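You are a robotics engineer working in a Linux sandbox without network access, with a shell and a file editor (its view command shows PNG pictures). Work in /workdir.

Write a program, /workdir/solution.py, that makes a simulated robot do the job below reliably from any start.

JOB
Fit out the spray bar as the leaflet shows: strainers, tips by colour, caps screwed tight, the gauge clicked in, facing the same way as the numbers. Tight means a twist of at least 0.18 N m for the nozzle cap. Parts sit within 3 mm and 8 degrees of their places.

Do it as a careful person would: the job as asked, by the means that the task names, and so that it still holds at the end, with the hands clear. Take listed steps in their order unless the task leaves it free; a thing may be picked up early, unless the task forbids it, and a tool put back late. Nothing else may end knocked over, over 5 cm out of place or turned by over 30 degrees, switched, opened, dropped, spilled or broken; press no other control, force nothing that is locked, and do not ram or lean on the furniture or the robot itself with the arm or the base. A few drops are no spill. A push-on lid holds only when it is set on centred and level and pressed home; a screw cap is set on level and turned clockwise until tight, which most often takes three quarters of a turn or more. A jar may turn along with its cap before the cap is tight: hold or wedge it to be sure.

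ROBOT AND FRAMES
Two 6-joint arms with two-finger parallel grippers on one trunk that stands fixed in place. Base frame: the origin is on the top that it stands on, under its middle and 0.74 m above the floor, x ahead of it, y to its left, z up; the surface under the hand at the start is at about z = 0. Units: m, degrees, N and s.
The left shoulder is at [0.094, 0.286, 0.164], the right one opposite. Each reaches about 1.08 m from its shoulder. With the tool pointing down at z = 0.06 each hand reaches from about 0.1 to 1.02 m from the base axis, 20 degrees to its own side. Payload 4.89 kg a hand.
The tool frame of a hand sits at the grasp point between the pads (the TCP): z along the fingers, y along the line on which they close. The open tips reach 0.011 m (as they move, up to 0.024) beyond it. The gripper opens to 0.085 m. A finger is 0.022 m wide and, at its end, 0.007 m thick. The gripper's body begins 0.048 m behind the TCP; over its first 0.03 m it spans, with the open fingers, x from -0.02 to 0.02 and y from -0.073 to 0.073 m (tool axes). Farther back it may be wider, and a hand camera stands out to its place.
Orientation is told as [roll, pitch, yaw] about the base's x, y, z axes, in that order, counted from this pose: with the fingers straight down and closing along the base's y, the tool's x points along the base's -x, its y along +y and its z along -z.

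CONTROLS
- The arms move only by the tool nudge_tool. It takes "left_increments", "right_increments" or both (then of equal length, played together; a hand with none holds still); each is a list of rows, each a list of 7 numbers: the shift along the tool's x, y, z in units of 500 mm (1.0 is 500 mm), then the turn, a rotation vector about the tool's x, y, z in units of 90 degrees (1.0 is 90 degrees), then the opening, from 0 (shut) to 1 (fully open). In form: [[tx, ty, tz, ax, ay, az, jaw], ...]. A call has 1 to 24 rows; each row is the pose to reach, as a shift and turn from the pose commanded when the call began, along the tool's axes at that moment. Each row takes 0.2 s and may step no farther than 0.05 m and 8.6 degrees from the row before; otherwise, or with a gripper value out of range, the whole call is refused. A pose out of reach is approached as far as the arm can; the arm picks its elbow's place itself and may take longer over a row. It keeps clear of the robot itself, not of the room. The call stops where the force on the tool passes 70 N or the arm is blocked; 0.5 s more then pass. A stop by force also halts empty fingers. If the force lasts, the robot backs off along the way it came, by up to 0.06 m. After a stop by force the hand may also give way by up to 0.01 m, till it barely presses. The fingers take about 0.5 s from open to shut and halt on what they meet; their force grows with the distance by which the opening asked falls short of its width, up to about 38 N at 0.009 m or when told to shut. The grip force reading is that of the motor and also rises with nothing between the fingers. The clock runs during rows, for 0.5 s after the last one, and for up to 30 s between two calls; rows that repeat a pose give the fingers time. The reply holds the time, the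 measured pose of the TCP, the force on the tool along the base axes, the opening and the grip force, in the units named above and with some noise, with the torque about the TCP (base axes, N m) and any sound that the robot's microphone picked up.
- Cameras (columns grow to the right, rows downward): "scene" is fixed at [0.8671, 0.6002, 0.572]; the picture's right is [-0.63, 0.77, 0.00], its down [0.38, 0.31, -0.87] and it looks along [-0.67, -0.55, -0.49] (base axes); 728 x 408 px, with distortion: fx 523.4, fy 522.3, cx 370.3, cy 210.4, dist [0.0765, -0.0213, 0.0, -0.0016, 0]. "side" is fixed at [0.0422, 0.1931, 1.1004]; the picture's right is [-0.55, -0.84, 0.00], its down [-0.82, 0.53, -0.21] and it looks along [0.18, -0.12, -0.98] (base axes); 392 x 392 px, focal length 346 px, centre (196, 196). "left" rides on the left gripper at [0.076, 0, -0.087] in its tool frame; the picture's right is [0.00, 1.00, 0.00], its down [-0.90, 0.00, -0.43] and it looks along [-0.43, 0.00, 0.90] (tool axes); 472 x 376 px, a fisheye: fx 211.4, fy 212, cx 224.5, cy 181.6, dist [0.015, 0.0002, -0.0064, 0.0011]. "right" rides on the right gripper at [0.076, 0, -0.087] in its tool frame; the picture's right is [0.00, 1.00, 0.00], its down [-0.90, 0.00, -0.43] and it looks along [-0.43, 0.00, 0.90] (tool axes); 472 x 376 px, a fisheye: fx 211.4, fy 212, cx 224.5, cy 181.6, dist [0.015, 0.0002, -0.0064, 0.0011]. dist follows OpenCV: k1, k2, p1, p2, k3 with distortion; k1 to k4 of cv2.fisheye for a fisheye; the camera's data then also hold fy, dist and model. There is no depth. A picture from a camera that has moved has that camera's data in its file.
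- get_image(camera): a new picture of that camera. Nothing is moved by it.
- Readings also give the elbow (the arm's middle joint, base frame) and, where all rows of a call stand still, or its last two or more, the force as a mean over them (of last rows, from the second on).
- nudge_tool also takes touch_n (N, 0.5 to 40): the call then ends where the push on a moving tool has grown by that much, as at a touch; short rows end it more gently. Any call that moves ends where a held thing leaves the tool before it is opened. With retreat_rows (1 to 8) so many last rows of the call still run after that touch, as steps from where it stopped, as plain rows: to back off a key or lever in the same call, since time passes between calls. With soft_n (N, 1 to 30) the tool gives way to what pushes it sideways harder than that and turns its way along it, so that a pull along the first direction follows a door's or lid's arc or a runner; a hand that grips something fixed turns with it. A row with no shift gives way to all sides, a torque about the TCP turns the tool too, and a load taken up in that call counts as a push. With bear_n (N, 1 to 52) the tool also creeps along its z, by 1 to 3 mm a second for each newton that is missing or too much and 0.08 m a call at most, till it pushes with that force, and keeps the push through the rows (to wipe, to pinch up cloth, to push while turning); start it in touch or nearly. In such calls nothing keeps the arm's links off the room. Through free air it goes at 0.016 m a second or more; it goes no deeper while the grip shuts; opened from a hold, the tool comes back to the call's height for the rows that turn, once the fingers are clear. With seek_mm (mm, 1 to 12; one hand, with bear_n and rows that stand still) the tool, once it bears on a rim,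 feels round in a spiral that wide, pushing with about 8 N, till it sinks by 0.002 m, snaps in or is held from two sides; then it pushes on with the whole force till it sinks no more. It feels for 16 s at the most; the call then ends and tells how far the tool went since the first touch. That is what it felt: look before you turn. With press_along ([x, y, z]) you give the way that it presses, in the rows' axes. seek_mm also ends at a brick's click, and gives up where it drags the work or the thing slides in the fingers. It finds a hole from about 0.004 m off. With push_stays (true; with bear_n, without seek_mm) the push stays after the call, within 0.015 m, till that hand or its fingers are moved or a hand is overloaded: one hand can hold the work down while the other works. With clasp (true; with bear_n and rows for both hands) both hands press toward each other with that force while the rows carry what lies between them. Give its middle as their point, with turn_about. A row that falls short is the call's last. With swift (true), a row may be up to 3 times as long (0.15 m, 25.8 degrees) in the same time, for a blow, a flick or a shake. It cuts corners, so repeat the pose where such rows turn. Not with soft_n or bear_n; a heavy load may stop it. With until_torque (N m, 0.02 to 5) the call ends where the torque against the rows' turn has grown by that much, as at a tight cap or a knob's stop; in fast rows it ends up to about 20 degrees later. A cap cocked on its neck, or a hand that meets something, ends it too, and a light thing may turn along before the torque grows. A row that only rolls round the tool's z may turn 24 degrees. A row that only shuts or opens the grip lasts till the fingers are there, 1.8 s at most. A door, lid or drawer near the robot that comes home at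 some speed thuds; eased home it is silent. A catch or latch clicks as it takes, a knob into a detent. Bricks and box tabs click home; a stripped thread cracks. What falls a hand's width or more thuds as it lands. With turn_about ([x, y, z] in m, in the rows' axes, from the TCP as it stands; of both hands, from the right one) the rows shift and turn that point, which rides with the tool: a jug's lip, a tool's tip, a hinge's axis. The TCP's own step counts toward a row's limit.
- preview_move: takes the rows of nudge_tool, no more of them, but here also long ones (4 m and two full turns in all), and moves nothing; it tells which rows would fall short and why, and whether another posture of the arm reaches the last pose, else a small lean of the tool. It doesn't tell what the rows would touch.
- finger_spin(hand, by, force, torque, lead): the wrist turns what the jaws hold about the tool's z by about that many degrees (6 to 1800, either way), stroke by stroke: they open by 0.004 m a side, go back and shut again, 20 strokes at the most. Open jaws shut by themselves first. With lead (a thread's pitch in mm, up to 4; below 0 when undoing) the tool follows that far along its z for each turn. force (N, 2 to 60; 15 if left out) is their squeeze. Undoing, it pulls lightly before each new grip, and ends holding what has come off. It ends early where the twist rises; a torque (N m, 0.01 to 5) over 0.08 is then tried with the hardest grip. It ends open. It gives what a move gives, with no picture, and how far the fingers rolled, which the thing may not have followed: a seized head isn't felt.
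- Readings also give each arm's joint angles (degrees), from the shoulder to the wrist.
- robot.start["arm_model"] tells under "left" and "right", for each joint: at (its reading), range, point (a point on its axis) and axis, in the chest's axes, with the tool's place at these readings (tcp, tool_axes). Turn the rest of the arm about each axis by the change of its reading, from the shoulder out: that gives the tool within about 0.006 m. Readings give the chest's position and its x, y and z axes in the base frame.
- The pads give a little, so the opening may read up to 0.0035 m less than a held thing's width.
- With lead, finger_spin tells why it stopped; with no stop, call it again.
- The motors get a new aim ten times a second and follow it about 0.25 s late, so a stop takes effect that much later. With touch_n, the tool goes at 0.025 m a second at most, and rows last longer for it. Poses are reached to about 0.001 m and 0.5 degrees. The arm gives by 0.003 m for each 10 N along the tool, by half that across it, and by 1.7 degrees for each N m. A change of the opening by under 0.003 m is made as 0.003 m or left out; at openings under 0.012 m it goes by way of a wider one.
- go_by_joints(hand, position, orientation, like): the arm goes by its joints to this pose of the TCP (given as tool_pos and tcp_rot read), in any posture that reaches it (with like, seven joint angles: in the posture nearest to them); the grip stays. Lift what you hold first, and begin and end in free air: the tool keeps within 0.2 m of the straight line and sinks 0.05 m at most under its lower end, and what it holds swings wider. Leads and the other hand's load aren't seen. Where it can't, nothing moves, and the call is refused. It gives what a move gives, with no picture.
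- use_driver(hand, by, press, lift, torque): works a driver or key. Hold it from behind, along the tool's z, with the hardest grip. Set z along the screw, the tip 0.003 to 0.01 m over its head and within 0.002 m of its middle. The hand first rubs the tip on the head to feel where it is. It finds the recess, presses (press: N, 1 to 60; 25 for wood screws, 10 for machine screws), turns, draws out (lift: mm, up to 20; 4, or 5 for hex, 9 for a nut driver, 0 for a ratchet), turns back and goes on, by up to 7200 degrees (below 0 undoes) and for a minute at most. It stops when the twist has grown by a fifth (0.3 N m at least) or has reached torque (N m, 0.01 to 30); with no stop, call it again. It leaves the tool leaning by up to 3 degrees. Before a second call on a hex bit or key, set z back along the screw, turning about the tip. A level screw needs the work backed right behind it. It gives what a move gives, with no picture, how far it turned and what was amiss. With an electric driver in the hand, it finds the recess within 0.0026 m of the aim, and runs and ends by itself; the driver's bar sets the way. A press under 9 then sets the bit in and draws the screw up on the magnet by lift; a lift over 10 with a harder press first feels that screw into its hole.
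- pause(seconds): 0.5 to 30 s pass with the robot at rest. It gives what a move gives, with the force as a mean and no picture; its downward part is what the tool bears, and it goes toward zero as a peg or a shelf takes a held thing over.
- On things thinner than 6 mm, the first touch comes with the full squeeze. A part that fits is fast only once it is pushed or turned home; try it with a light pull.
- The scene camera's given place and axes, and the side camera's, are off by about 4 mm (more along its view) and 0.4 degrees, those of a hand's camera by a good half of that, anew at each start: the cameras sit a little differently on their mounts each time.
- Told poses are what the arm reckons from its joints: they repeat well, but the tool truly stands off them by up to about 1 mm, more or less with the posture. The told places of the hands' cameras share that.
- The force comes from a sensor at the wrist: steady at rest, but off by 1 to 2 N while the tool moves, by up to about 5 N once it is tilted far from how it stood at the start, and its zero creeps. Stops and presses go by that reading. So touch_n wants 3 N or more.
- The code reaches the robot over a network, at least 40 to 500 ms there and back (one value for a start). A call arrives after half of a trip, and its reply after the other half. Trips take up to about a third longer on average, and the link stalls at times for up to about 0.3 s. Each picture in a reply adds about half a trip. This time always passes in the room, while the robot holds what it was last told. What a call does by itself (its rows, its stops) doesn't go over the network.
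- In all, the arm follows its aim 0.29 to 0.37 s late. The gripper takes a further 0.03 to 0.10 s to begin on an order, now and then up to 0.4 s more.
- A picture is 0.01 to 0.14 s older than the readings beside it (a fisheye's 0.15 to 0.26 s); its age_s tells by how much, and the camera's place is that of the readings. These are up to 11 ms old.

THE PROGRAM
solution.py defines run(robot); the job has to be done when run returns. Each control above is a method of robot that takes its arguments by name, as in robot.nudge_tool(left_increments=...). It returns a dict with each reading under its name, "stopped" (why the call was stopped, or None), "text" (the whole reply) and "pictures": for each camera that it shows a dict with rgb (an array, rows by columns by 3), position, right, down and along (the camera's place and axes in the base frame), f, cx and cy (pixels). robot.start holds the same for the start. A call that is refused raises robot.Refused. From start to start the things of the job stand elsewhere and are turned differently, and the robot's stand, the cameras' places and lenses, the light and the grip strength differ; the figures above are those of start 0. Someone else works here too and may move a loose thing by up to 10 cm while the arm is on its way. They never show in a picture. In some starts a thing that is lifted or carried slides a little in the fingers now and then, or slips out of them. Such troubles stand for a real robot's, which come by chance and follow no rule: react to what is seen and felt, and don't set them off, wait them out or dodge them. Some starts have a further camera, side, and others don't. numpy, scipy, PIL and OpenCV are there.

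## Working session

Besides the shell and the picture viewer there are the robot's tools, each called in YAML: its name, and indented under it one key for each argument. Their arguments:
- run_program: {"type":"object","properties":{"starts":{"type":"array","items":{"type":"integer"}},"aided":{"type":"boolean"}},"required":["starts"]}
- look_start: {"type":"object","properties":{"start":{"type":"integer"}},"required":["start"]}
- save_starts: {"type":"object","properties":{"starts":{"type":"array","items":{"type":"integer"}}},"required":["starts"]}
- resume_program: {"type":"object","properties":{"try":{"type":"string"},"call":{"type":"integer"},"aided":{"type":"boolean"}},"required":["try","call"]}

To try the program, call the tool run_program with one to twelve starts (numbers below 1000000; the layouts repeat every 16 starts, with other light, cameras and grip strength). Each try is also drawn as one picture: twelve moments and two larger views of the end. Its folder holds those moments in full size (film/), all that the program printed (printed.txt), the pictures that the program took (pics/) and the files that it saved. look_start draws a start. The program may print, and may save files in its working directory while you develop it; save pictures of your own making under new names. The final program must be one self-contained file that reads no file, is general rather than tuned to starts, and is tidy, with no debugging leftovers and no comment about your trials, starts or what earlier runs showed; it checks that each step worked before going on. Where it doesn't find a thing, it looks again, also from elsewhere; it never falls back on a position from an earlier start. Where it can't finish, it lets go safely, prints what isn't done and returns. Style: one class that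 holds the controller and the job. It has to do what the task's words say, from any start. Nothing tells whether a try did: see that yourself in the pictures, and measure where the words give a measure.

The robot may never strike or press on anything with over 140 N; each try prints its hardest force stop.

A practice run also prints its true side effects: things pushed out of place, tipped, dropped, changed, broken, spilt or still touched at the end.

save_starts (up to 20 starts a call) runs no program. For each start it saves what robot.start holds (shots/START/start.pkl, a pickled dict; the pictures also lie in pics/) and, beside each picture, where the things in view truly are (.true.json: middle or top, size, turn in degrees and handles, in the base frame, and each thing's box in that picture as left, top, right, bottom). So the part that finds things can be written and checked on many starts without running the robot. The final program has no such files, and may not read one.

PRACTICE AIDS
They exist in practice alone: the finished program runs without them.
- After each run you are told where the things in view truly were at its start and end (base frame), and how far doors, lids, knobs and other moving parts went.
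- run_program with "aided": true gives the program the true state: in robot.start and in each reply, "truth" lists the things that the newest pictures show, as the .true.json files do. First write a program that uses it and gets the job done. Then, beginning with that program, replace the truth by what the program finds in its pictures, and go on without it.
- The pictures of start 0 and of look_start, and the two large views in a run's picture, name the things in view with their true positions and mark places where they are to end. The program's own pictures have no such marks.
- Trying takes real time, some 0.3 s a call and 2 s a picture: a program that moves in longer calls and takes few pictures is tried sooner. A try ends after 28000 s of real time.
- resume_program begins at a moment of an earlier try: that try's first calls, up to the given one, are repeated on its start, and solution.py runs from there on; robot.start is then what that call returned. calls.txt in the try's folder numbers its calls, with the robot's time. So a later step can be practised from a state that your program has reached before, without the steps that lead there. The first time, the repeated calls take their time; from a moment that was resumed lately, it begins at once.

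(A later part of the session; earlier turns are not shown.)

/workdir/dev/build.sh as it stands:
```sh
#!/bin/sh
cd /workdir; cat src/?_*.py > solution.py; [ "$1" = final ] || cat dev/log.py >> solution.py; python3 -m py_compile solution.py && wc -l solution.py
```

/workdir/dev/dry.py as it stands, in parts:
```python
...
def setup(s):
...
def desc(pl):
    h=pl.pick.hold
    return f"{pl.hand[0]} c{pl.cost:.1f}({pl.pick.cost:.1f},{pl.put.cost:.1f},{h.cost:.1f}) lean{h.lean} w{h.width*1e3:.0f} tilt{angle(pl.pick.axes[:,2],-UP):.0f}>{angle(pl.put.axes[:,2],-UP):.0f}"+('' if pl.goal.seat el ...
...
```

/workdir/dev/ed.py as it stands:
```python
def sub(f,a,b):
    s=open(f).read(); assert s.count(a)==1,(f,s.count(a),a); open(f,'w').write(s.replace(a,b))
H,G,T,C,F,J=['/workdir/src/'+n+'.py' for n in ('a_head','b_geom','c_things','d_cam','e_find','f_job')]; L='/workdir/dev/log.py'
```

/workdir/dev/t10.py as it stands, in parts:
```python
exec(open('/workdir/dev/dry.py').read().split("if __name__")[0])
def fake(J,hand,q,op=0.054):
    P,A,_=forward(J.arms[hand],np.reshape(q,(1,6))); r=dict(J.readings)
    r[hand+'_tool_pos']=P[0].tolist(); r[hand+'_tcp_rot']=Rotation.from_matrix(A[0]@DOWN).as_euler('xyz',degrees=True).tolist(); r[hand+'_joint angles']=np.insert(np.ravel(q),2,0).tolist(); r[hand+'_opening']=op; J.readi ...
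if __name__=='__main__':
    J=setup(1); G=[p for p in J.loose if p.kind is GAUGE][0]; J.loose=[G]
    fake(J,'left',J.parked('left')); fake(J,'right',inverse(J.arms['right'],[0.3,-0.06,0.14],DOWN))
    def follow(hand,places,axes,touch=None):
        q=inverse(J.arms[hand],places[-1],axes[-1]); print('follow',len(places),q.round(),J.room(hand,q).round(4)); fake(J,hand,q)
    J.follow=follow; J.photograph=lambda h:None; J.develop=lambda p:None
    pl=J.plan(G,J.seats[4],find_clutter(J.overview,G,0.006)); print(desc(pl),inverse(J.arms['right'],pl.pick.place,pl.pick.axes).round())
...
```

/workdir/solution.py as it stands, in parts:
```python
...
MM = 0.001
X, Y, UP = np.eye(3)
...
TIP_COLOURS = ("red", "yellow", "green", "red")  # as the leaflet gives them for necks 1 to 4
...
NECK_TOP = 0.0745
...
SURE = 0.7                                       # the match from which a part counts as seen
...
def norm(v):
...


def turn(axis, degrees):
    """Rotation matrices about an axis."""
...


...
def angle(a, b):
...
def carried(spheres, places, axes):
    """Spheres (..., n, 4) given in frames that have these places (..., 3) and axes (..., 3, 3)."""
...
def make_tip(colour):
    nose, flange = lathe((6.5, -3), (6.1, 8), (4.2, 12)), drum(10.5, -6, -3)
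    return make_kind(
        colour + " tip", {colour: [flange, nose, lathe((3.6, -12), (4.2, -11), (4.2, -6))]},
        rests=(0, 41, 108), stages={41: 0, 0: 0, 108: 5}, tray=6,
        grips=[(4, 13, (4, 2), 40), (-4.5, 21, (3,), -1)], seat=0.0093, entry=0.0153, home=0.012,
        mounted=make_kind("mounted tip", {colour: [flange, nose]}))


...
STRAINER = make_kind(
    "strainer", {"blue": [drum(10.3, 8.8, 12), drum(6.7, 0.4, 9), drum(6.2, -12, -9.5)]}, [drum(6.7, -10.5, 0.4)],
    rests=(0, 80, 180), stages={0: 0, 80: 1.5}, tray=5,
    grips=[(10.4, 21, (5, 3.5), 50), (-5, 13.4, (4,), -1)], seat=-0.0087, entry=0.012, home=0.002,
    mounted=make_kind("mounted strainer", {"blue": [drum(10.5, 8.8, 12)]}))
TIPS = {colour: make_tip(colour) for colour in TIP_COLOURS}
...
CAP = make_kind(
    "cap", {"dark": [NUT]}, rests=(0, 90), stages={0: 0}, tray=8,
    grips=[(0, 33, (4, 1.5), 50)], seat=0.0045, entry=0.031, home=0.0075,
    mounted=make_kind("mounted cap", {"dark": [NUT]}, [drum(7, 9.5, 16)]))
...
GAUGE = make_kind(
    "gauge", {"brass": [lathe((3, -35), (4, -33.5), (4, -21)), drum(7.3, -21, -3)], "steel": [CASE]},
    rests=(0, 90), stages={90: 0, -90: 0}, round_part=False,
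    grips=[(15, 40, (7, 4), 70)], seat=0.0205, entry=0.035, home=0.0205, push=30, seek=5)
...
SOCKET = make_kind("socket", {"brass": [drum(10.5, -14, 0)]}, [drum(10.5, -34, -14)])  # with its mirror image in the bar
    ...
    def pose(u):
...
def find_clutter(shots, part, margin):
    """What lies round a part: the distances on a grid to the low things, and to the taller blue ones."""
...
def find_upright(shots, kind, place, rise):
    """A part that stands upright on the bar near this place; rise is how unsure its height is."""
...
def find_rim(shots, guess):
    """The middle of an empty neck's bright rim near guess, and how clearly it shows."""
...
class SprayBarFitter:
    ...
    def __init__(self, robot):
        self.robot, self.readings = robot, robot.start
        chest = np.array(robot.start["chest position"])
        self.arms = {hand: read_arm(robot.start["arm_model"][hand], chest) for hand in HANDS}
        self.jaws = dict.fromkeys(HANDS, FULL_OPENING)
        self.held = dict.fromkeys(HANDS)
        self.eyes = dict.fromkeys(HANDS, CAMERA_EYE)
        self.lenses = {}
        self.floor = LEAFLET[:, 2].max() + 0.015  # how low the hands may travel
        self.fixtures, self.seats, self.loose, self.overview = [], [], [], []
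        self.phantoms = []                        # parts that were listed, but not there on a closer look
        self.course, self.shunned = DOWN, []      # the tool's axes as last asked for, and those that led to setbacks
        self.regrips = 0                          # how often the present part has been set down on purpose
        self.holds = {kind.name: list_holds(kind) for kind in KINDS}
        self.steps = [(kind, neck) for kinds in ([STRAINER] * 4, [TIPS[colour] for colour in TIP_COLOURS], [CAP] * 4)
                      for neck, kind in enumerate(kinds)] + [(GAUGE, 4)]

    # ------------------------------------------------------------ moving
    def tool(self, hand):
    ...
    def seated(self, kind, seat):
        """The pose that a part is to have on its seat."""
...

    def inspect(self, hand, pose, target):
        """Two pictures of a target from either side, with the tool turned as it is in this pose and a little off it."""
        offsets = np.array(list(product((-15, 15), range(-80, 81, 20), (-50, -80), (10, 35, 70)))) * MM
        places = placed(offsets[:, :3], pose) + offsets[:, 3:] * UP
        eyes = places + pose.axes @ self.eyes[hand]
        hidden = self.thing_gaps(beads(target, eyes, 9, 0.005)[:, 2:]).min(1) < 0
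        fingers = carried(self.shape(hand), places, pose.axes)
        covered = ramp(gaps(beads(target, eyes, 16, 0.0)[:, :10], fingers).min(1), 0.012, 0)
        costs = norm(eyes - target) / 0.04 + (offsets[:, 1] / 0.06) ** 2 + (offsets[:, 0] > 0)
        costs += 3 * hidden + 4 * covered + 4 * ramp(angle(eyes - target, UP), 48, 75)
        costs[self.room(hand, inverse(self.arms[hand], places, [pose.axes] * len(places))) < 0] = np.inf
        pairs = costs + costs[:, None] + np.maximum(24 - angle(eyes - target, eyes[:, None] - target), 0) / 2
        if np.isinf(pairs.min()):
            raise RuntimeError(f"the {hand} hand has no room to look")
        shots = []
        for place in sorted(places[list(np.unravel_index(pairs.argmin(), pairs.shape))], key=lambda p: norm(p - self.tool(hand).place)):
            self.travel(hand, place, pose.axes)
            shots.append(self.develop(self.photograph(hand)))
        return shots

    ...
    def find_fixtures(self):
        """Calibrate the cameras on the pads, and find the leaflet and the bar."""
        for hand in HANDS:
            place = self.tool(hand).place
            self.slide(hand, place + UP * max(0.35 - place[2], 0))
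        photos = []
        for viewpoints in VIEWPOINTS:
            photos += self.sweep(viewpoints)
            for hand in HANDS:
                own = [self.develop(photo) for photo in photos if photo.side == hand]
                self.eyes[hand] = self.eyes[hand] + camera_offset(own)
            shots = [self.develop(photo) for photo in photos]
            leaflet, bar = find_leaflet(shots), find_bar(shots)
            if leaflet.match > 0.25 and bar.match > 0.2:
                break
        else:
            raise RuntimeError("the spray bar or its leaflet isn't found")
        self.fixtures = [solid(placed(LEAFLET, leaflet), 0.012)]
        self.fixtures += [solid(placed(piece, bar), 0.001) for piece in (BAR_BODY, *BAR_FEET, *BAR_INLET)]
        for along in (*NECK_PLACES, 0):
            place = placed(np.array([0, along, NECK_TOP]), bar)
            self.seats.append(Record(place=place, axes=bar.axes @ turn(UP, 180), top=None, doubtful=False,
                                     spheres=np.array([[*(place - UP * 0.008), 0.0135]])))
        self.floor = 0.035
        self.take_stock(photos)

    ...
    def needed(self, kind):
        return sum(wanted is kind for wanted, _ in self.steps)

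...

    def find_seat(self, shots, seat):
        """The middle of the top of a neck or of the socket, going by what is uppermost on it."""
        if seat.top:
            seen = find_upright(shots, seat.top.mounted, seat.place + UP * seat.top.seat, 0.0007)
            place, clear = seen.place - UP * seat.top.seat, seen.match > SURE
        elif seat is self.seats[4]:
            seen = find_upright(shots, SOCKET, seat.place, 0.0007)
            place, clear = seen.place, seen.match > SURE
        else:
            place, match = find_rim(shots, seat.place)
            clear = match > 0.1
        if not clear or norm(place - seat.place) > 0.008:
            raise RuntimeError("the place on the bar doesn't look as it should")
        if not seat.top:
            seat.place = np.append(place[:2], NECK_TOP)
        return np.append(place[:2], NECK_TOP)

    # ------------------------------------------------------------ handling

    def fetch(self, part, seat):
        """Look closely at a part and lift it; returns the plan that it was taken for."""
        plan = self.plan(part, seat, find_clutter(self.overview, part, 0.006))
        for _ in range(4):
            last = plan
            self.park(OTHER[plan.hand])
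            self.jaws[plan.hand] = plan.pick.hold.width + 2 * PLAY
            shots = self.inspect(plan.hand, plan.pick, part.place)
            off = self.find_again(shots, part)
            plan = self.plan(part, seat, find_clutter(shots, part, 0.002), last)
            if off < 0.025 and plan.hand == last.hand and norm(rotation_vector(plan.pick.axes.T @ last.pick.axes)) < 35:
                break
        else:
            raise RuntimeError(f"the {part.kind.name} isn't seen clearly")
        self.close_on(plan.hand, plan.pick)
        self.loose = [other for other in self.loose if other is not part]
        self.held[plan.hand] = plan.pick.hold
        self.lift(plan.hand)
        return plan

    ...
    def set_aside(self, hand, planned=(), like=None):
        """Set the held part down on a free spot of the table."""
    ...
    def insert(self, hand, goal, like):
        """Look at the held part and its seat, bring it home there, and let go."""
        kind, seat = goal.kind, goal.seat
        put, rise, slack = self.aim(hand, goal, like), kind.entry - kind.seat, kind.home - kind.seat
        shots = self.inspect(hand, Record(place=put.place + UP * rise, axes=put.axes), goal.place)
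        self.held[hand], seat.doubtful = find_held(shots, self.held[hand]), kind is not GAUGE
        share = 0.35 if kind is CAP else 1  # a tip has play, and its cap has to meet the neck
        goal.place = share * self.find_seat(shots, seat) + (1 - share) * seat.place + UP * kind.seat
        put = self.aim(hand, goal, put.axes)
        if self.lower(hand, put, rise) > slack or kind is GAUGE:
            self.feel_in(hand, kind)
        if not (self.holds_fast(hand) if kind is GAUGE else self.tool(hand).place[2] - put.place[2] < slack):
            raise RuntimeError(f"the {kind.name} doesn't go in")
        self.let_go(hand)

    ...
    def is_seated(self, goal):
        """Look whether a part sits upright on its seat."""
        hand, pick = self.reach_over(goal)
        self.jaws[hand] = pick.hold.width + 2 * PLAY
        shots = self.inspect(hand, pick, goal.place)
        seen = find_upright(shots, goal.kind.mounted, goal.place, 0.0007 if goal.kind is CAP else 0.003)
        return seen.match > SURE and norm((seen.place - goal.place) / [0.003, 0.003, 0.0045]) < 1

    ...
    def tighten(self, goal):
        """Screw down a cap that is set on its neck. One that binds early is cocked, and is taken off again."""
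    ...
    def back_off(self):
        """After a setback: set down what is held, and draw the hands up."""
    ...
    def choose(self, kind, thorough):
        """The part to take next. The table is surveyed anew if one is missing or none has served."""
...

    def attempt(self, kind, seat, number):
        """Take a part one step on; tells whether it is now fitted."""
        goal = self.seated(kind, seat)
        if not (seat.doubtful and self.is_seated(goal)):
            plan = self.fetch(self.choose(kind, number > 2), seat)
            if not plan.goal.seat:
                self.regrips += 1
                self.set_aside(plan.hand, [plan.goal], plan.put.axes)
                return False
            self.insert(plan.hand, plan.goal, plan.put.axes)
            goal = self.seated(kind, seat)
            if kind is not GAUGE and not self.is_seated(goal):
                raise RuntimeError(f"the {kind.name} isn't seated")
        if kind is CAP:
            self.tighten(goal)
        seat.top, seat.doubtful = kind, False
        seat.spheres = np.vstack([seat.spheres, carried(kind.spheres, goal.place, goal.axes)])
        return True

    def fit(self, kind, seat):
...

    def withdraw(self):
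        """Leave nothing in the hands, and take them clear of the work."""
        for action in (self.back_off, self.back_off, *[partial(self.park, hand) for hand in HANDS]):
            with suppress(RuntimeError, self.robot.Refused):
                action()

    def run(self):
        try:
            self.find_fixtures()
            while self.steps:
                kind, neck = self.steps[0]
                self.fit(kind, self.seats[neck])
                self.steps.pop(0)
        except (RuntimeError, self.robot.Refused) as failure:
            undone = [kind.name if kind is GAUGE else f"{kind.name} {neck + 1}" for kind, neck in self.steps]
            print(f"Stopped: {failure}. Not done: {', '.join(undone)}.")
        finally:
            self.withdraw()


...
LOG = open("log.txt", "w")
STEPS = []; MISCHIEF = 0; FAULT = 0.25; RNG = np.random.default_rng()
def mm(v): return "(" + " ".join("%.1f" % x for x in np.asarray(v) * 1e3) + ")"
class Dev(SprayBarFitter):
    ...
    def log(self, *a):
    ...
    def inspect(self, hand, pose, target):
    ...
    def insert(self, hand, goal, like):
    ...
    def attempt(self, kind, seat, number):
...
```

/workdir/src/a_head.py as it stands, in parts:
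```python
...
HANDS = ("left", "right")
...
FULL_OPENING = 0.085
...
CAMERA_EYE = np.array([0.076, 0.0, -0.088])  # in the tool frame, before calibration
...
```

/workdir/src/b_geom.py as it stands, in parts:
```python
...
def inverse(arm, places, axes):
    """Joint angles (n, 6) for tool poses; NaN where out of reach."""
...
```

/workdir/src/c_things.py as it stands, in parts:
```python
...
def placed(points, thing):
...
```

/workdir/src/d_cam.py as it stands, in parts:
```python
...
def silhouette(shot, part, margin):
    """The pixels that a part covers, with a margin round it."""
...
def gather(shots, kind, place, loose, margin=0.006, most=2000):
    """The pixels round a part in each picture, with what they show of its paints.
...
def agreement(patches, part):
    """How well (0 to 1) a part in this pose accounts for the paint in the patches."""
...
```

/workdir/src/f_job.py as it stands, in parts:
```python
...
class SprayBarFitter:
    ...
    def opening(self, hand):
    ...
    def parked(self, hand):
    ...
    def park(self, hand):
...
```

```bash
cd /workdir && export OMP_NUM_THREADS=1 && cat > /tmp/e5.py <<'E'
exec(open('dev/ed.py').read())
sub(J,'''        self.steps = [(kind, neck) for kinds in ([STRAINER] * 4, [TIPS[colour] for colour in TIP_COLOURS], [CAP] * 4)
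                      for neck, kind in enumerate(kinds)] + [(GAUGE, 4)]
''','''        self.steps = [Record(kind=kind, neck=neck, name=f"{kind.name} {neck + 1}", attempts=0)
                      for kinds in ([STRAINER] * 4, [TIPS[colour] for colour in TIP_COLOURS], [CAP] * 4)
                      for neck, kind in enumerate(kinds)] + [Record(kind=GAUGE, neck=4, name="gauge", attempts=0)]
''')
sub(J,'''    def inspect(self, hand, pose, target):
        """Two pictures of a target from either side, with the tool turned as it is in this pose and a little off it."""
        offsets = np.array(list(product((-15, 15), range(-80, 81, 20), (-50, -80), (10, 35, 70)))) * MM''',
'''    def inspect(self, hand, pose, target, spread=52):
        """Two pictures of a target, about spread degrees apart, with the tool turned as in this pose and near it."""
        offsets = np.array(list(product((-15, 15), range(-120, 121, 20), (-50, -80), (10, 35, 70)))) * MM''')
sub(J,"np.maximum(24 - angle(eyes - target, eyes[:, None] - target), 0) / 2","np.maximum(spread - angle(eyes - target, eyes[:, None] - target), 0) / 2")
sub(J,"axes=bar.axes @ turn(UP, 180), top=None, doubtful=False,","axes=bar.axes @ turn(UP, 180), done=[], doubtful=False,")
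sub(J,"        return sum(wanted is kind for wanted, _ in self.steps)","        return sum(step.kind is kind for step in self.steps)")
s=open(J).read()
a=s.index("    def find_seat(self"); b=s.index("    # ------------------------------------------------------------ handling")
s=s[:a]+'''    def find_seat(self, shots, seat):
        """The middle of the top of a neck or of the socket, going by what is uppermost on it."""
        if seat.done:
            top = seat.done[-1].kind
            seen = find_upright(shots, top.mounted, seat.place + UP * top.seat, 0.0007)
            place, clear = seen.place - UP * top.seat, seen.match > SURE
        elif seat is self.seats[4]:
            seen = find_upright(shots, SOCKET, seat.place, 0.0007)
            place, clear = seen.place, seen.match > SURE
        else:
            place, match = find_rim(shots, seat.place)
            clear = match > 0.1
        if not clear or norm(place - seat.place) > 0.008:
            raise RuntimeError("the place on the bar doesn't look as it should")
        place = np.append(place[:2], NECK_TOP)
        seat.place = seat.place + (place - seat.place) * (0.4 if seat.done else 1)  # mounted parts have some play
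        return place

'''+s[b:]
a=s.index("    def attempt(self"); b=s.index("    def withdraw(self")
s=s[:a]+'''    def attempt(self, step):
        """Take a part one move on, and strike its step off the list once it is fitted."""
        kind, seat = step.kind, self.seats[step.neck]
        goal = self.seated(kind, seat)
        if not (seat.doubtful and self.is_seated(goal)):
            if seat.doubtful and seat.done and not self.is_seated(self.seated(seat.done[-1].kind, seat)):
                self.steps.insert(0, seat.done.pop())
                raise RuntimeError(f"{self.steps[0].name} has come off")
            plan = self.fetch(self.choose(kind, step.attempts > 3), seat)
            if not plan.goal.seat:
                self.regrips += 1
                return self.set_aside(plan.hand, [plan.goal], plan.put.axes)
            goal = plan.goal
            self.insert(plan.hand, goal, plan.put.axes)
            if kind is not GAUGE and not self.is_seated(goal):
                raise RuntimeError(f"the {kind.name} isn't seated")
        if kind is CAP:
            self.tighten(goal)
        seat.spheres = np.vstack([seat.spheres, carried(kind.spheres, goal.place, goal.axes)])
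        seat.done.append(self.steps.pop(0))
        seat.doubtful, self.shunned, self.regrips = False, [], 0

    def work(self):
        """Go through the steps in their order."""
        while self.steps:
            step = self.steps[0]
            step.attempts += 1
            if step.attempts > 14:
                raise RuntimeError(f"{step.name} could not be fitted")
            try:
                if self.shunned:
                    self.back_off()
                self.attempt(step)
            except (RuntimeError, self.robot.Refused) as setback:
                self.report(f"Trying again: {setback}.")
                self.shunned.append(self.course)

    def report(self, news):
        print(news)

'''+s[b:]
open(J,'w').write(s)
sub(J,'''            while self.steps:
                kind, neck = self.steps[0]
                self.fit(kind, self.seats[neck])
                self.steps.pop(0)
        except (RuntimeError, self.robot.Refused) as failure:
            undone = [kind.name if kind is GAUGE else f"{kind.name} {neck + 1}" for kind, neck in self.steps]
            print(f"Stopped: {failure}. Not done: {', '.join(undone)}.")''','''            self.work()
        except (RuntimeError, self.robot.Refused) as failure:
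            self.report(f"Stopped: {failure}. Not done: {', '.join(step.name for step in self.steps)}.")''')
sub(J,"axes=put.axes), goal.place)\n","axes=put.axes), goal.place, 24)\n")
sub(J,'''        share = 0.35 if kind is CAP else 1  # a tip has play, and its cap has to meet the neck
        goal.place = share * self.find_seat(shots, seat) + (1 - share) * seat.place + UP * kind.seat
''','''        sighted = self.find_seat(shots, seat)
        goal.place = (seat.place if kind is CAP else sighted) + UP * kind.seat
''')
sub(J,"        return seen.match > SURE and norm((seen.place - goal.place) / [0.003, 0.003, 0.0045]) < 1",
"        return seen.match > (0.88 if goal.kind is STRAINER else SURE) and norm(seen.place - goal.place) < 0.0045")
sub(J,'''        plan = self.plan(part, seat, find_clutter(self.overview, part, 0.006))
        for _ in range(4):''','''        try:
            plan = self.plan(part, seat, find_clutter(self.overview, part, 0.006))
        except RuntimeError:  # its pose is still rough, so look from above
            plan = self.plan(Record(kind=part.kind, place=part.place + UP * 0.06, axes=part.axes), seat, ())
        for _ in range(4):''')
sub(T,"entry=0.031, home=0.0075,","entry=0.031, home=0.0085,")
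sub(T,"entry=0.0153, home=0.012,","entry=0.0153, home=0.0125,")
sub(L,'''    def inspect(self, hand, pose, target):
        r = super().inspect(hand, pose, target)
        self.log("  inspect p%d-%d" % (self.n - 1, self.n), [((s.tool.place - pose.place) @ pose.axes * 1e3).round().astype(int).tolist() for s in r]); return r''',
'''    def inspect(self, hand, pose, target, *a):
        r = super().inspect(hand, pose, target, *a)
        self.log("  inspect p%d-%d" % (self.n - 1, self.n), [((s.tool.place - pose.place) @ pose.axes * 1e3).round().astype(int).tolist() for s in r], "base %.0f" % angle(r[0].eye - target, r[1].eye - target)); return r''')
sub(L,'''    def attempt(self, kind, seat, number):
        self.log("==", kind.name, [s is seat for s in self.seats].index(True) + 1, "try", number, "real %.0f" % (time.time() - self.t0))
        return super().attempt(kind, seat, number)
    def setback(self, why):''','''    def attempt(self, step):
        self.log("==", step.kind.name, step.neck + 1, "try", step.attempts - 1, "real %.0f" % (time.time() - self.t0))
        return super().attempt(step)
    def report(self, why):
        if why.startswith("Stopped"): print(why)
        why = why.replace("Trying again: ", "")''')
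sub(L,"FAULT = 0.25","FAULT = 0")
E
python3 /tmp/e5.py && dev/build.sh && python3 -m pyflakes solution.py 2>&1 | head; grep -n "\.top\b\|way_out\|chain" solution.py; cat dev/t11.py
```

```text
1488 solution.py
python3.13: No module named pyflakes
exec(open('/workdir/dev/t10.py').read().split("if __name__")[0].replace("exec(open('/workdir/dev/dry.py').read().split(\"","").split("def fake")[0]*0+open('/workdir/dev/dry.py').read().split("if __name__")[0])
exec("def fake"+open('/workdir/dev/t10.py').read().split("def fake")[1].split("if __name__")[0])
J=setup(1); G=[p for p in J.loose if p.kind is GAUGE][0]; J.loose=[G]
fake(J,'left',J.parked('left')); fake(J,'right',inverse(J.arms['right'],[0.3,-0.06,0.14],DOWN))
def follow(hand,places,axes,touch=None):
    q=inverse(J.arms[hand],places[-1],axes[-1]); print('follow',len(places),q.round(),J.room(hand,q).round(4)); fake(J,hand,q)
J.follow=follow; J.photograph=lambda h:None; J.develop=lambda p:None
pl=J.plan(G,J.seats[4],find_clutter(J.overview,G,0.006)); print(desc(pl),G.place)
R=J.room
def room(h,j):
    r=R(h,j)
    if len(j)>1 and len(j)<100: print('  room',len(j),r[0].round(4),r[-1].round(4),r.min().round(4),r.argmin(),j[0].round(),j[-1].round())
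    return r
J.room=room
try: J.inspect('right',pl.pick,G.place)
except RuntimeError as e: print(e)
q=np.linspace([13,10,122,119,117,117],[9,20,110,118,118,113],9).astype(float)
shape=hand_spheres(0.054); room,mv=J.robot_room('right',q,shape,J.arm_body('left',J.joints('left')))
print(room.round(3)); g=J.thing_gaps(mv); print(g.min(1).round(3),g.argmin(1),len(shape)); print((mv[...,2]-mv[...,3]).min(1).round(3))
k=g.min(1).argmin(); s=mv[k,g[k].argmin()]; print(s.round(3),[(depth_outside(f,s[:3])-s[3]).round(3) for f in J.fixtures],[s.place.round(3) for s in J.seats])
print(forward(J.arms['right'],q)[0].round(3))
```

```bash
cd /workdir && export OMP_NUM_THREADS=1 && cat > dev/sim.py <<'E'
# kinematic dry run of the whole job; usage: sim.py [-move] layouts...
exec(open('/workdir/dev/t10.py').read().split("if __name__ ")[0].rsplit("if __name__",1)[0])
_clutter=find_clutter
class Sim(SprayBarFitter):
    def set(self,hand,**k):
        self.readings={**self.readings,**{hand+'_'+a:b for a,b in k.items()}}
    def follow(self,hand,places,axes,touch=None):
        q=inverse(self.arms[hand],places,axes); assert np.isfinite(q).all()
        op=self.jaws[hand] or self.opening(hand); fake(self,hand,q[-1],op); self.rows+=len(places); return False
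    def grip(self,hand,op):
        self.jaws[hand]=min(op,FULL_OPENING); self.set(hand,opening=self.jaws[hand] or self.width)
    def close_on(self,hand,pick): self.width=pick.hold.width; super().close_on(hand,pick)
    def photograph(self,hand): return Record(eye=placed(CAMERA_EYE,self.tool(hand)))
    def develop(self,p): return p
    def inspect(self,hand,pose,target,spread=52):
        r=super().inspect(hand,pose,target,spread); b=angle(r[0].eye-target,r[1].eye-target)
        if b<spread-12: self.notes.append('base %.0f at %s'%(b,(target*1e3).round()))
        return r
    def take_stock(self,photos): pass
    def find_again(self,shots,part): return 0
    def find_seat(self,shots,seat): return seat.place
    def feel_in(self,*a): pass
    def holds_fast(self,h): return True
    def spin(self,*a): return 600,True
    def report(self,n): self.notes.append(self.steps[0].name+': '+n)
    def insert(self,hand,goal,like): super().insert(hand,goal,like); goal.seat.has=goal.kind
    def is_seated(self,goal):
        super().is_seated(goal); return getattr(goal.seat,'has',None) is goal.kind
    def fetch(self,part,seat):
        pl=super().fetch(part,seat)
        if pl.cost>6.5: self.notes.append(f'{self.steps[0].name} {(part.place*1e3).round().astype(int)} '+desc(pl))
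        return pl
find_held=lambda shots,h:h
find_upright=lambda shots,kind,place,rise:Record(match=1,place=place)
def build(s,rng=None):
    global find_clutter
    J=setup(s); J.__class__=Sim; J.rows=0; J.notes=[]
    for x in J.seats: x.done=[]; x.doubtful=False
    tips=[p for p in J.loose if 'tip' in p.kind.name]
    for p in tips:
        k=max(TIPS.values(),key=lambda k:agreement(gather(J.overview,k,p.place,True),Record(kind=k,place=p.place,axes=p.axes))); p.kind=k
    for p in J.loose: p.tries=0; p.home=Record(**vars(p))
    def fc(shots,part,margin):
        # parts already taken away still show in the overview: blank them
        S=J.overview
        gone=[p.home for p in J.all if not any(p is q for q in J.loose) or p.home.place is not p.place]
        S=[Record(**{**vars(x),'hand':np.any([x.hand]+[J.sil(i,x,g) for g in gone],0)}) for i,x in enumerate(S)]
        return _clutter(S,part,0.005)
    memo={}
    J.sil=lambda i,x,g: memo[i,id(g)] if (i,id(g)) in memo else memo.setdefault((i,id(g)),silhouette(x,g,0.005))
    J.all=list(J.loose); find_clutter=fc
    for h in HANDS: fake(J,h,J.parked(h),0.085)
    return J
if __name__=='__main__':
  for s in map(int,sys.argv[1:]):
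    t0=time.time(); J=build(s)
    try: J.work()
    except RuntimeError as e: J.notes.append('STOP '+str(e))
    try: [J.park(h) for h in HANDS]
    except RuntimeError as e: J.notes.append('PARK '+str(e))
    print('==',s,'rows',J.rows,'t %.0f'%(time.time()-t0)); [print('    ',n) for n in J.notes]; sys.stdout.flush()
E
(timeout 560 python3 dev/sim.py 0 1 2 3 4 5 6 7 > /tmp/d1 2>&1 & timeout 560 python3 dev/sim.py 8 9 10 11 12 13 14 15 > /tmp/d2 2>&1; wait; cat /tmp/d1 /tmp/d2 | cut -c1-170)
```

```text
== 0 rows 1956 t 28
     yellow tip 2 [321 422   9] l c9.8(3.9,0.6,0.3) lean-50 w21 tilt58>9 STAGE [0.41 0.13 0.01] t41
     base 31 at [ 259. -403.   17.]
== 1 rows 1823 t 23
     gauge [ 488 -341   11] r c6.6(1.9,4.2,0.5) lean-50 w40 tilt40>56
== 2 rows 1837 t 25
     strainer 4 [200  66   9] l c8.5(3.9,2.8,1.8) lean50 w21 tilt30>50
     green tip 3 [275  95  12] r c10.2(8.2,0.3,1.8) lean-20 w13 tilt20>20
== 3 rows 1964 t 25
== 4 rows 1921 t 24
     strainer 1 [175 293   9] l c13.1(5.2,0.2,1.1) lean-90 w21 tilt18>10 STAGE [ 0.18 -0.    0.01] t80
     base 40 at [180.  -5.   9.]
     base 39 at [ 474. -406.   11.]
     gauge [ 474 -406   11] r c6.9(1.8,3.5,1.6) lean-40 w40 tilt50>57
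== 5 rows 1903 t 23
     base 39 at [ 557. -336.   11.]
== 6 rows 1783 t 24
     base 35 at [211. 419.  12.]
     gauge [ 335 -318   11] r c6.8(2.2,3.5,1.1) lean40 w40 tilt50>42
== 7 rows 2326 t 28
     green tip 3 [320 106   9] r c12.6(1.7,0.5,0.3) lean-90 w21 tilt23>18 STAGE [ 0.19 -0.13  0.01] t108
     green tip 3 [ 185 -135    9] r c13.0(0.9,2.5,0.3) lean-90 w21 tilt18>49 STAGE [ 0.42 -0.27  0.01] t41
     red tip 4 [417 207   9] r c8.4(0.6,2.5,0.3) lean90 w21 tilt18>49 STAGE [ 0.19 -0.13  0.01] t41
     gauge [ 539 -324   11] r c10.3(2.3,0.7,2.3) lean-80 w40 tilt10>10 STAGE [ 0.19 -0.13  0.01] t90
     gauge [ 185 -135   11] r c10.9(0.9,0.1,0.9) lean-80 w40 tilt10>10 STAGE [ 0.4  -0.17  0.01] t90
     base 36 at [ 400. -170.   11.]
== 8 rows 1805 t 23
     base 39 at [521. 311.  12.]
== 9 rows 1960 t 23
== 10 rows 1741 t 21
== 11 rows 2120 t 29
     red tip 1 [410 232   9] l c12.2(0.7,1.2,0.3) lean-100 w21 tilt8>17 STAGE [ 0.19 -0.09  0.01] t108
     red tip 1 [185 -95   9] r c12.4(0.6,2.5,0.3) lean90 w21 tilt18>49 STAGE [ 0.18 -0.18  0.01] t41
     base 37 at [ 269. -384.   17.]
== 12 rows 1688 t 23
== 13 rows 1769 t 23
== 14 rows 1768 t 25
     base 29 at [ 526. -264.   11.]
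== 15 rows 1751 t 21
     base 39 at [  49. -189.   10.]
```

```bash
cd /workdir && ls && wc -l src/* dev/log.py solution.py && cat dev/log.py
```

```text
__pycache__
data
dev
pics
runs
shots
solution.py
src
src_013
src_014
start0
v
    43 src/a_head.py
   206 src/b_geom.py
   106 src/c_things.py
   200 src/d_cam.py
   202 src/e_find.py
   628 src/f_job.py
   103 dev/log.py
  1488 solution.py
  2976 total


# ======== development logging (not part of the final program)
import pickle, time, traceback, sys
LOG = open("log.txt", "w")
STEPS = []; MISCHIEF = 0; FAULT = 0; RNG = np.random.default_rng()
def mm(v): return "(" + " ".join("%.1f" % x for x in np.asarray(v) * 1e3) + ")"
class Dev(SprayBarFitter):
    def __init__(self, robot):
        self.n = 0; self.truth = []; self.t0 = time.time(); self.calls = 0; self.brief = []
        outer = self
        class Spy:
            start = robot.start; Refused = robot.Refused
            def __getattr__(s, name):
                def f(**k):
                    r = getattr(robot, name)(**k); outer.calls += 1
                    if name == "get_image":
                        t = r.get("truth"); outer.truth = (t if isinstance(t, list) else t["things"]) if t else []
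                    else:
                        if name == "finger_spin" and not getattr(outer, "told", 0): outer.told = 1; outer.log([k for k in r if not k.startswith(("left", "right"))])
                        extra = [l for l in r["text"].split("\n") if not l.startswith(("left_", "right_", "chest", "clock", "stopped", "left joints", "right joints")) and l.strip()]
                        h = k.get("hand") or ("left" if "left_increments" in k else "right")
                        if extra or r["stopped"]: outer.log("    >", (r["stopped"] or "").replace("the force on the tool changed by as much as was asked; the commanded pose now lies", "TOUCH").replace("the commanded pose is now the measured one", "")[:(40 if "changed by as" in (r["stopped"] or "") else 300)], "|".join(extra)[:200], "F", r[h + "_wrist_force"], "op", r[h + "_opening"])
                    return r
                return f
        super().__init__(Spy())
        g = globals()
        if STEPS: self.steps = [self.steps[k] for k in STEPS]
        def wrap(name, after):
            f = ORIG[name]
            def w(*a, **k):
                r = f(*a, **k); after(r, *a, **k); return r
            g[name] = w
        wrap("locate", lambda p, shots, kind, spot, tilts: len(shots) == 2 and self.log("  locate", kind.name, mm(p.place), "t%.0f h%.0f m%.2f" % (angle(p.axes[:, 2], UP), np.degrees(np.arctan2(p.axes[1, 2], p.axes[0, 2])), p.match), self.true(kind, p.place)))
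        wrap("find_held", self.after_held)
        wrap("find_rim", lambda r, shots, guess: self.log("  rim", mm(r[0]), "m%.2f" % r[1], "d", mm(r[0] - guess)))
        wrap("find_upright", lambda p, shots, kind, place, rise: self.log("  upright", kind.name, mm(p.place), "m%.2f" % p.match, "d", mm(p.place - place), self.true(kind, p.place) if kind is not SOCKET else ""))
        wrap("face_dial", lambda r, shots, g: self.log("  dial", g.axes[:, 0].round(2), g.sure))
    def log(self, *a):
        print("%5.0f c%d" % (self.readings["clock"], self.calls), *a, file=LOG, flush=True)
    def nearest(self, kind, place):
        T = [t for t in self.truth if t["name"] in ("nozzle strainer", "spray tip", "nozzle cap", "pressure gauge") and t["name"][-3:] == kind.name[-3:]]
        return min(T, key=lambda t: norm(np.array(t["centre"]) - place), default=None)
    def true(self, kind, place):
        t = self.nearest(kind, place)
        return "" if not t else "TRUE-est %s t%d y%d" % (mm(np.array(t["centre"]) - place), t["tilt"], t["yaw"])
    def after_held(self, new, shots, old):
        tool = shots[-1].tool; p = placed(new.place, tool); t = self.nearest(new.kind, p)
        self.log("  held d", mm(new.place - old.place), "turn", rotation_vector(new.axes @ old.axes.T).round(1), "m%.2f" % new.match, "tilt %.1f" % angle(tool.axes @ new.axes[:, 2], UP),
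                 "" if not t else "TRUE-old(tool) %s t%d y%d" % (mm((np.array(t["centre"]) - tool.place) @ tool.axes - old.place), t["tilt"], t["yaw"]))
    def photograph(self, hand):
        p = super().photograph(hand); self.n += 1; p.number = self.n
        hold = p.hold and {**vars(p.hold), "kind": p.hold.kind.name}
        pickle.dump(dict(vars(p), hold=hold, rgb=cv2.imencode(".png", p.rgb)[1], truth=self.truth, eye=self.eyes[hand], lens=(self.lenses[hand].focal, self.lenses[hand].centre, self.lenses[hand].bend),
                         fixtures=self.fixtures, seats=[(s.place, s.spheres) for s in self.seats]), open("p%03d.pk" % self.n, "wb"))
        return p
    def inspect(self, hand, pose, target, *a):
        r = super().inspect(hand, pose, target, *a)
        self.log("  inspect p%d-%d" % (self.n - 1, self.n), [((s.tool.place - pose.place) @ pose.axes * 1e3).round().astype(int).tolist() for s in r], "base %.0f" % angle(r[0].eye - target, r[1].eye - target)); return r
    def take_stock(self, photos):
        super().take_stock(photos)
        self.log("stock p%d" % self.n, "eyes", [mm(self.eyes[h] - CAMERA_EYE) for h in HANDS], "socket", mm(self.seats[4].place), " ".join("%s%s%.2f" % (p.kind.name[:3], (p.place[:2] * 1e3).astype(int).tolist(), p.match) for p in self.loose))
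    def plan(self, part, seat, clutter, last=None):
        pl = super().plan(part, seat, clutter, last); h = pl.pick.hold
        self.log("  plan", pl.hand, "c%.1f(%.1f %.1f %.1f) lean%d w%.0f" % (pl.cost, pl.pick.cost, pl.put.cost, h.cost, h.lean, h.width * 1e3), "tilt %.0f>%.0f" % (angle(pl.pick.axes[:, 2], -UP), angle(pl.put.axes[:, 2], -UP)),
                 "" if pl.goal.seat else "STAGE %s t%.0f" % (mm(pl.goal.place), angle(pl.goal.axes[:, 2], UP))); return pl
    def close_on(self, hand, pick):
        try: super().close_on(hand, pick)
        finally: self.log("  closed op %.1f" % (self.opening(hand) * 1e3), "off", mm(self.tool(hand).place - pick.place))
    def lower(self, hand, put, rise):
        if rise and MISCHIEF and not self.shunned: put.place = put.place + direction(90, np.random.uniform(0, 360)) * MISCHIEF
        r = super().lower(hand, put, rise); self.log("  lowered short %.1f" % (r * 1e3), "F", self.readings[hand + "_wrist_force"]); return r
    def spin(self, hand, by, torque):
        r = super().spin(hand, by, torque); self.log("  spun", by, r, mm(self.tool(hand).place))
        if FAULT and by > 0 and len(self.steps) == 5 and not self.shunned and not r[1] and RNG.random() < 0.4: self.log("  COCK"); return 100, True
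        return r
    def insert(self, hand, goal, like):
        if FAULT and len(self.shunned) < 1 and RNG.random() < FAULT:
            follow = self.follow; left = [RNG.integers(1, 12)]
            def broken(hand, places, axes, touch=None):
                n = min(left[0], max(len(places) - 4, 1)); follow(hand, places[:n], axes[:n]); self.held[hand] = None
                self.log("  DROP at", mm(self.tool(hand).place)); self.grip(hand, self.opening(hand) + 0.008); self.robot.pause(seconds=1.0); raise RuntimeError("dropped for a test")
            self.follow = broken
            try: super().insert(hand, goal, like)
            finally: del self.follow
        super().insert(hand, goal, like)
    def feel_in(self, hand, *a):
        p = self.tool(hand).place; super().feel_in(hand, *a); self.log("  felt went", mm(self.tool(hand).place - p))
    def holds_fast(self, hand):
        r = super().holds_fast(hand); self.log("  fast", r); return r
    def attempt(self, step):
        self.log("==", step.kind.name, step.neck + 1, "try", step.attempts - 1, "real %.0f" % (time.time() - self.t0))
        return super().attempt(step)
    def report(self, why):
        if why.startswith("Stopped"): print(why)
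        why = why.replace("Trying again: ", "")
        self.log("!! SETBACK", str(why)[:200]); self.brief.append(str(why)[:60])
ORIG = {n: globals()[n] for n in ("locate", "find_held", "find_rim", "find_upright", "face_dial")}
def run(robot):
    job = Dev(robot)
    try: job.run()
    except Exception: job.log(traceback.format_exc()); print(traceback.format_exc()[-600:])
    job.log("END real %.0f" % (time.time() - job.t0), "left", len(job.steps)); print("left", len(job.steps), "setbacks", len(job.brief))
```

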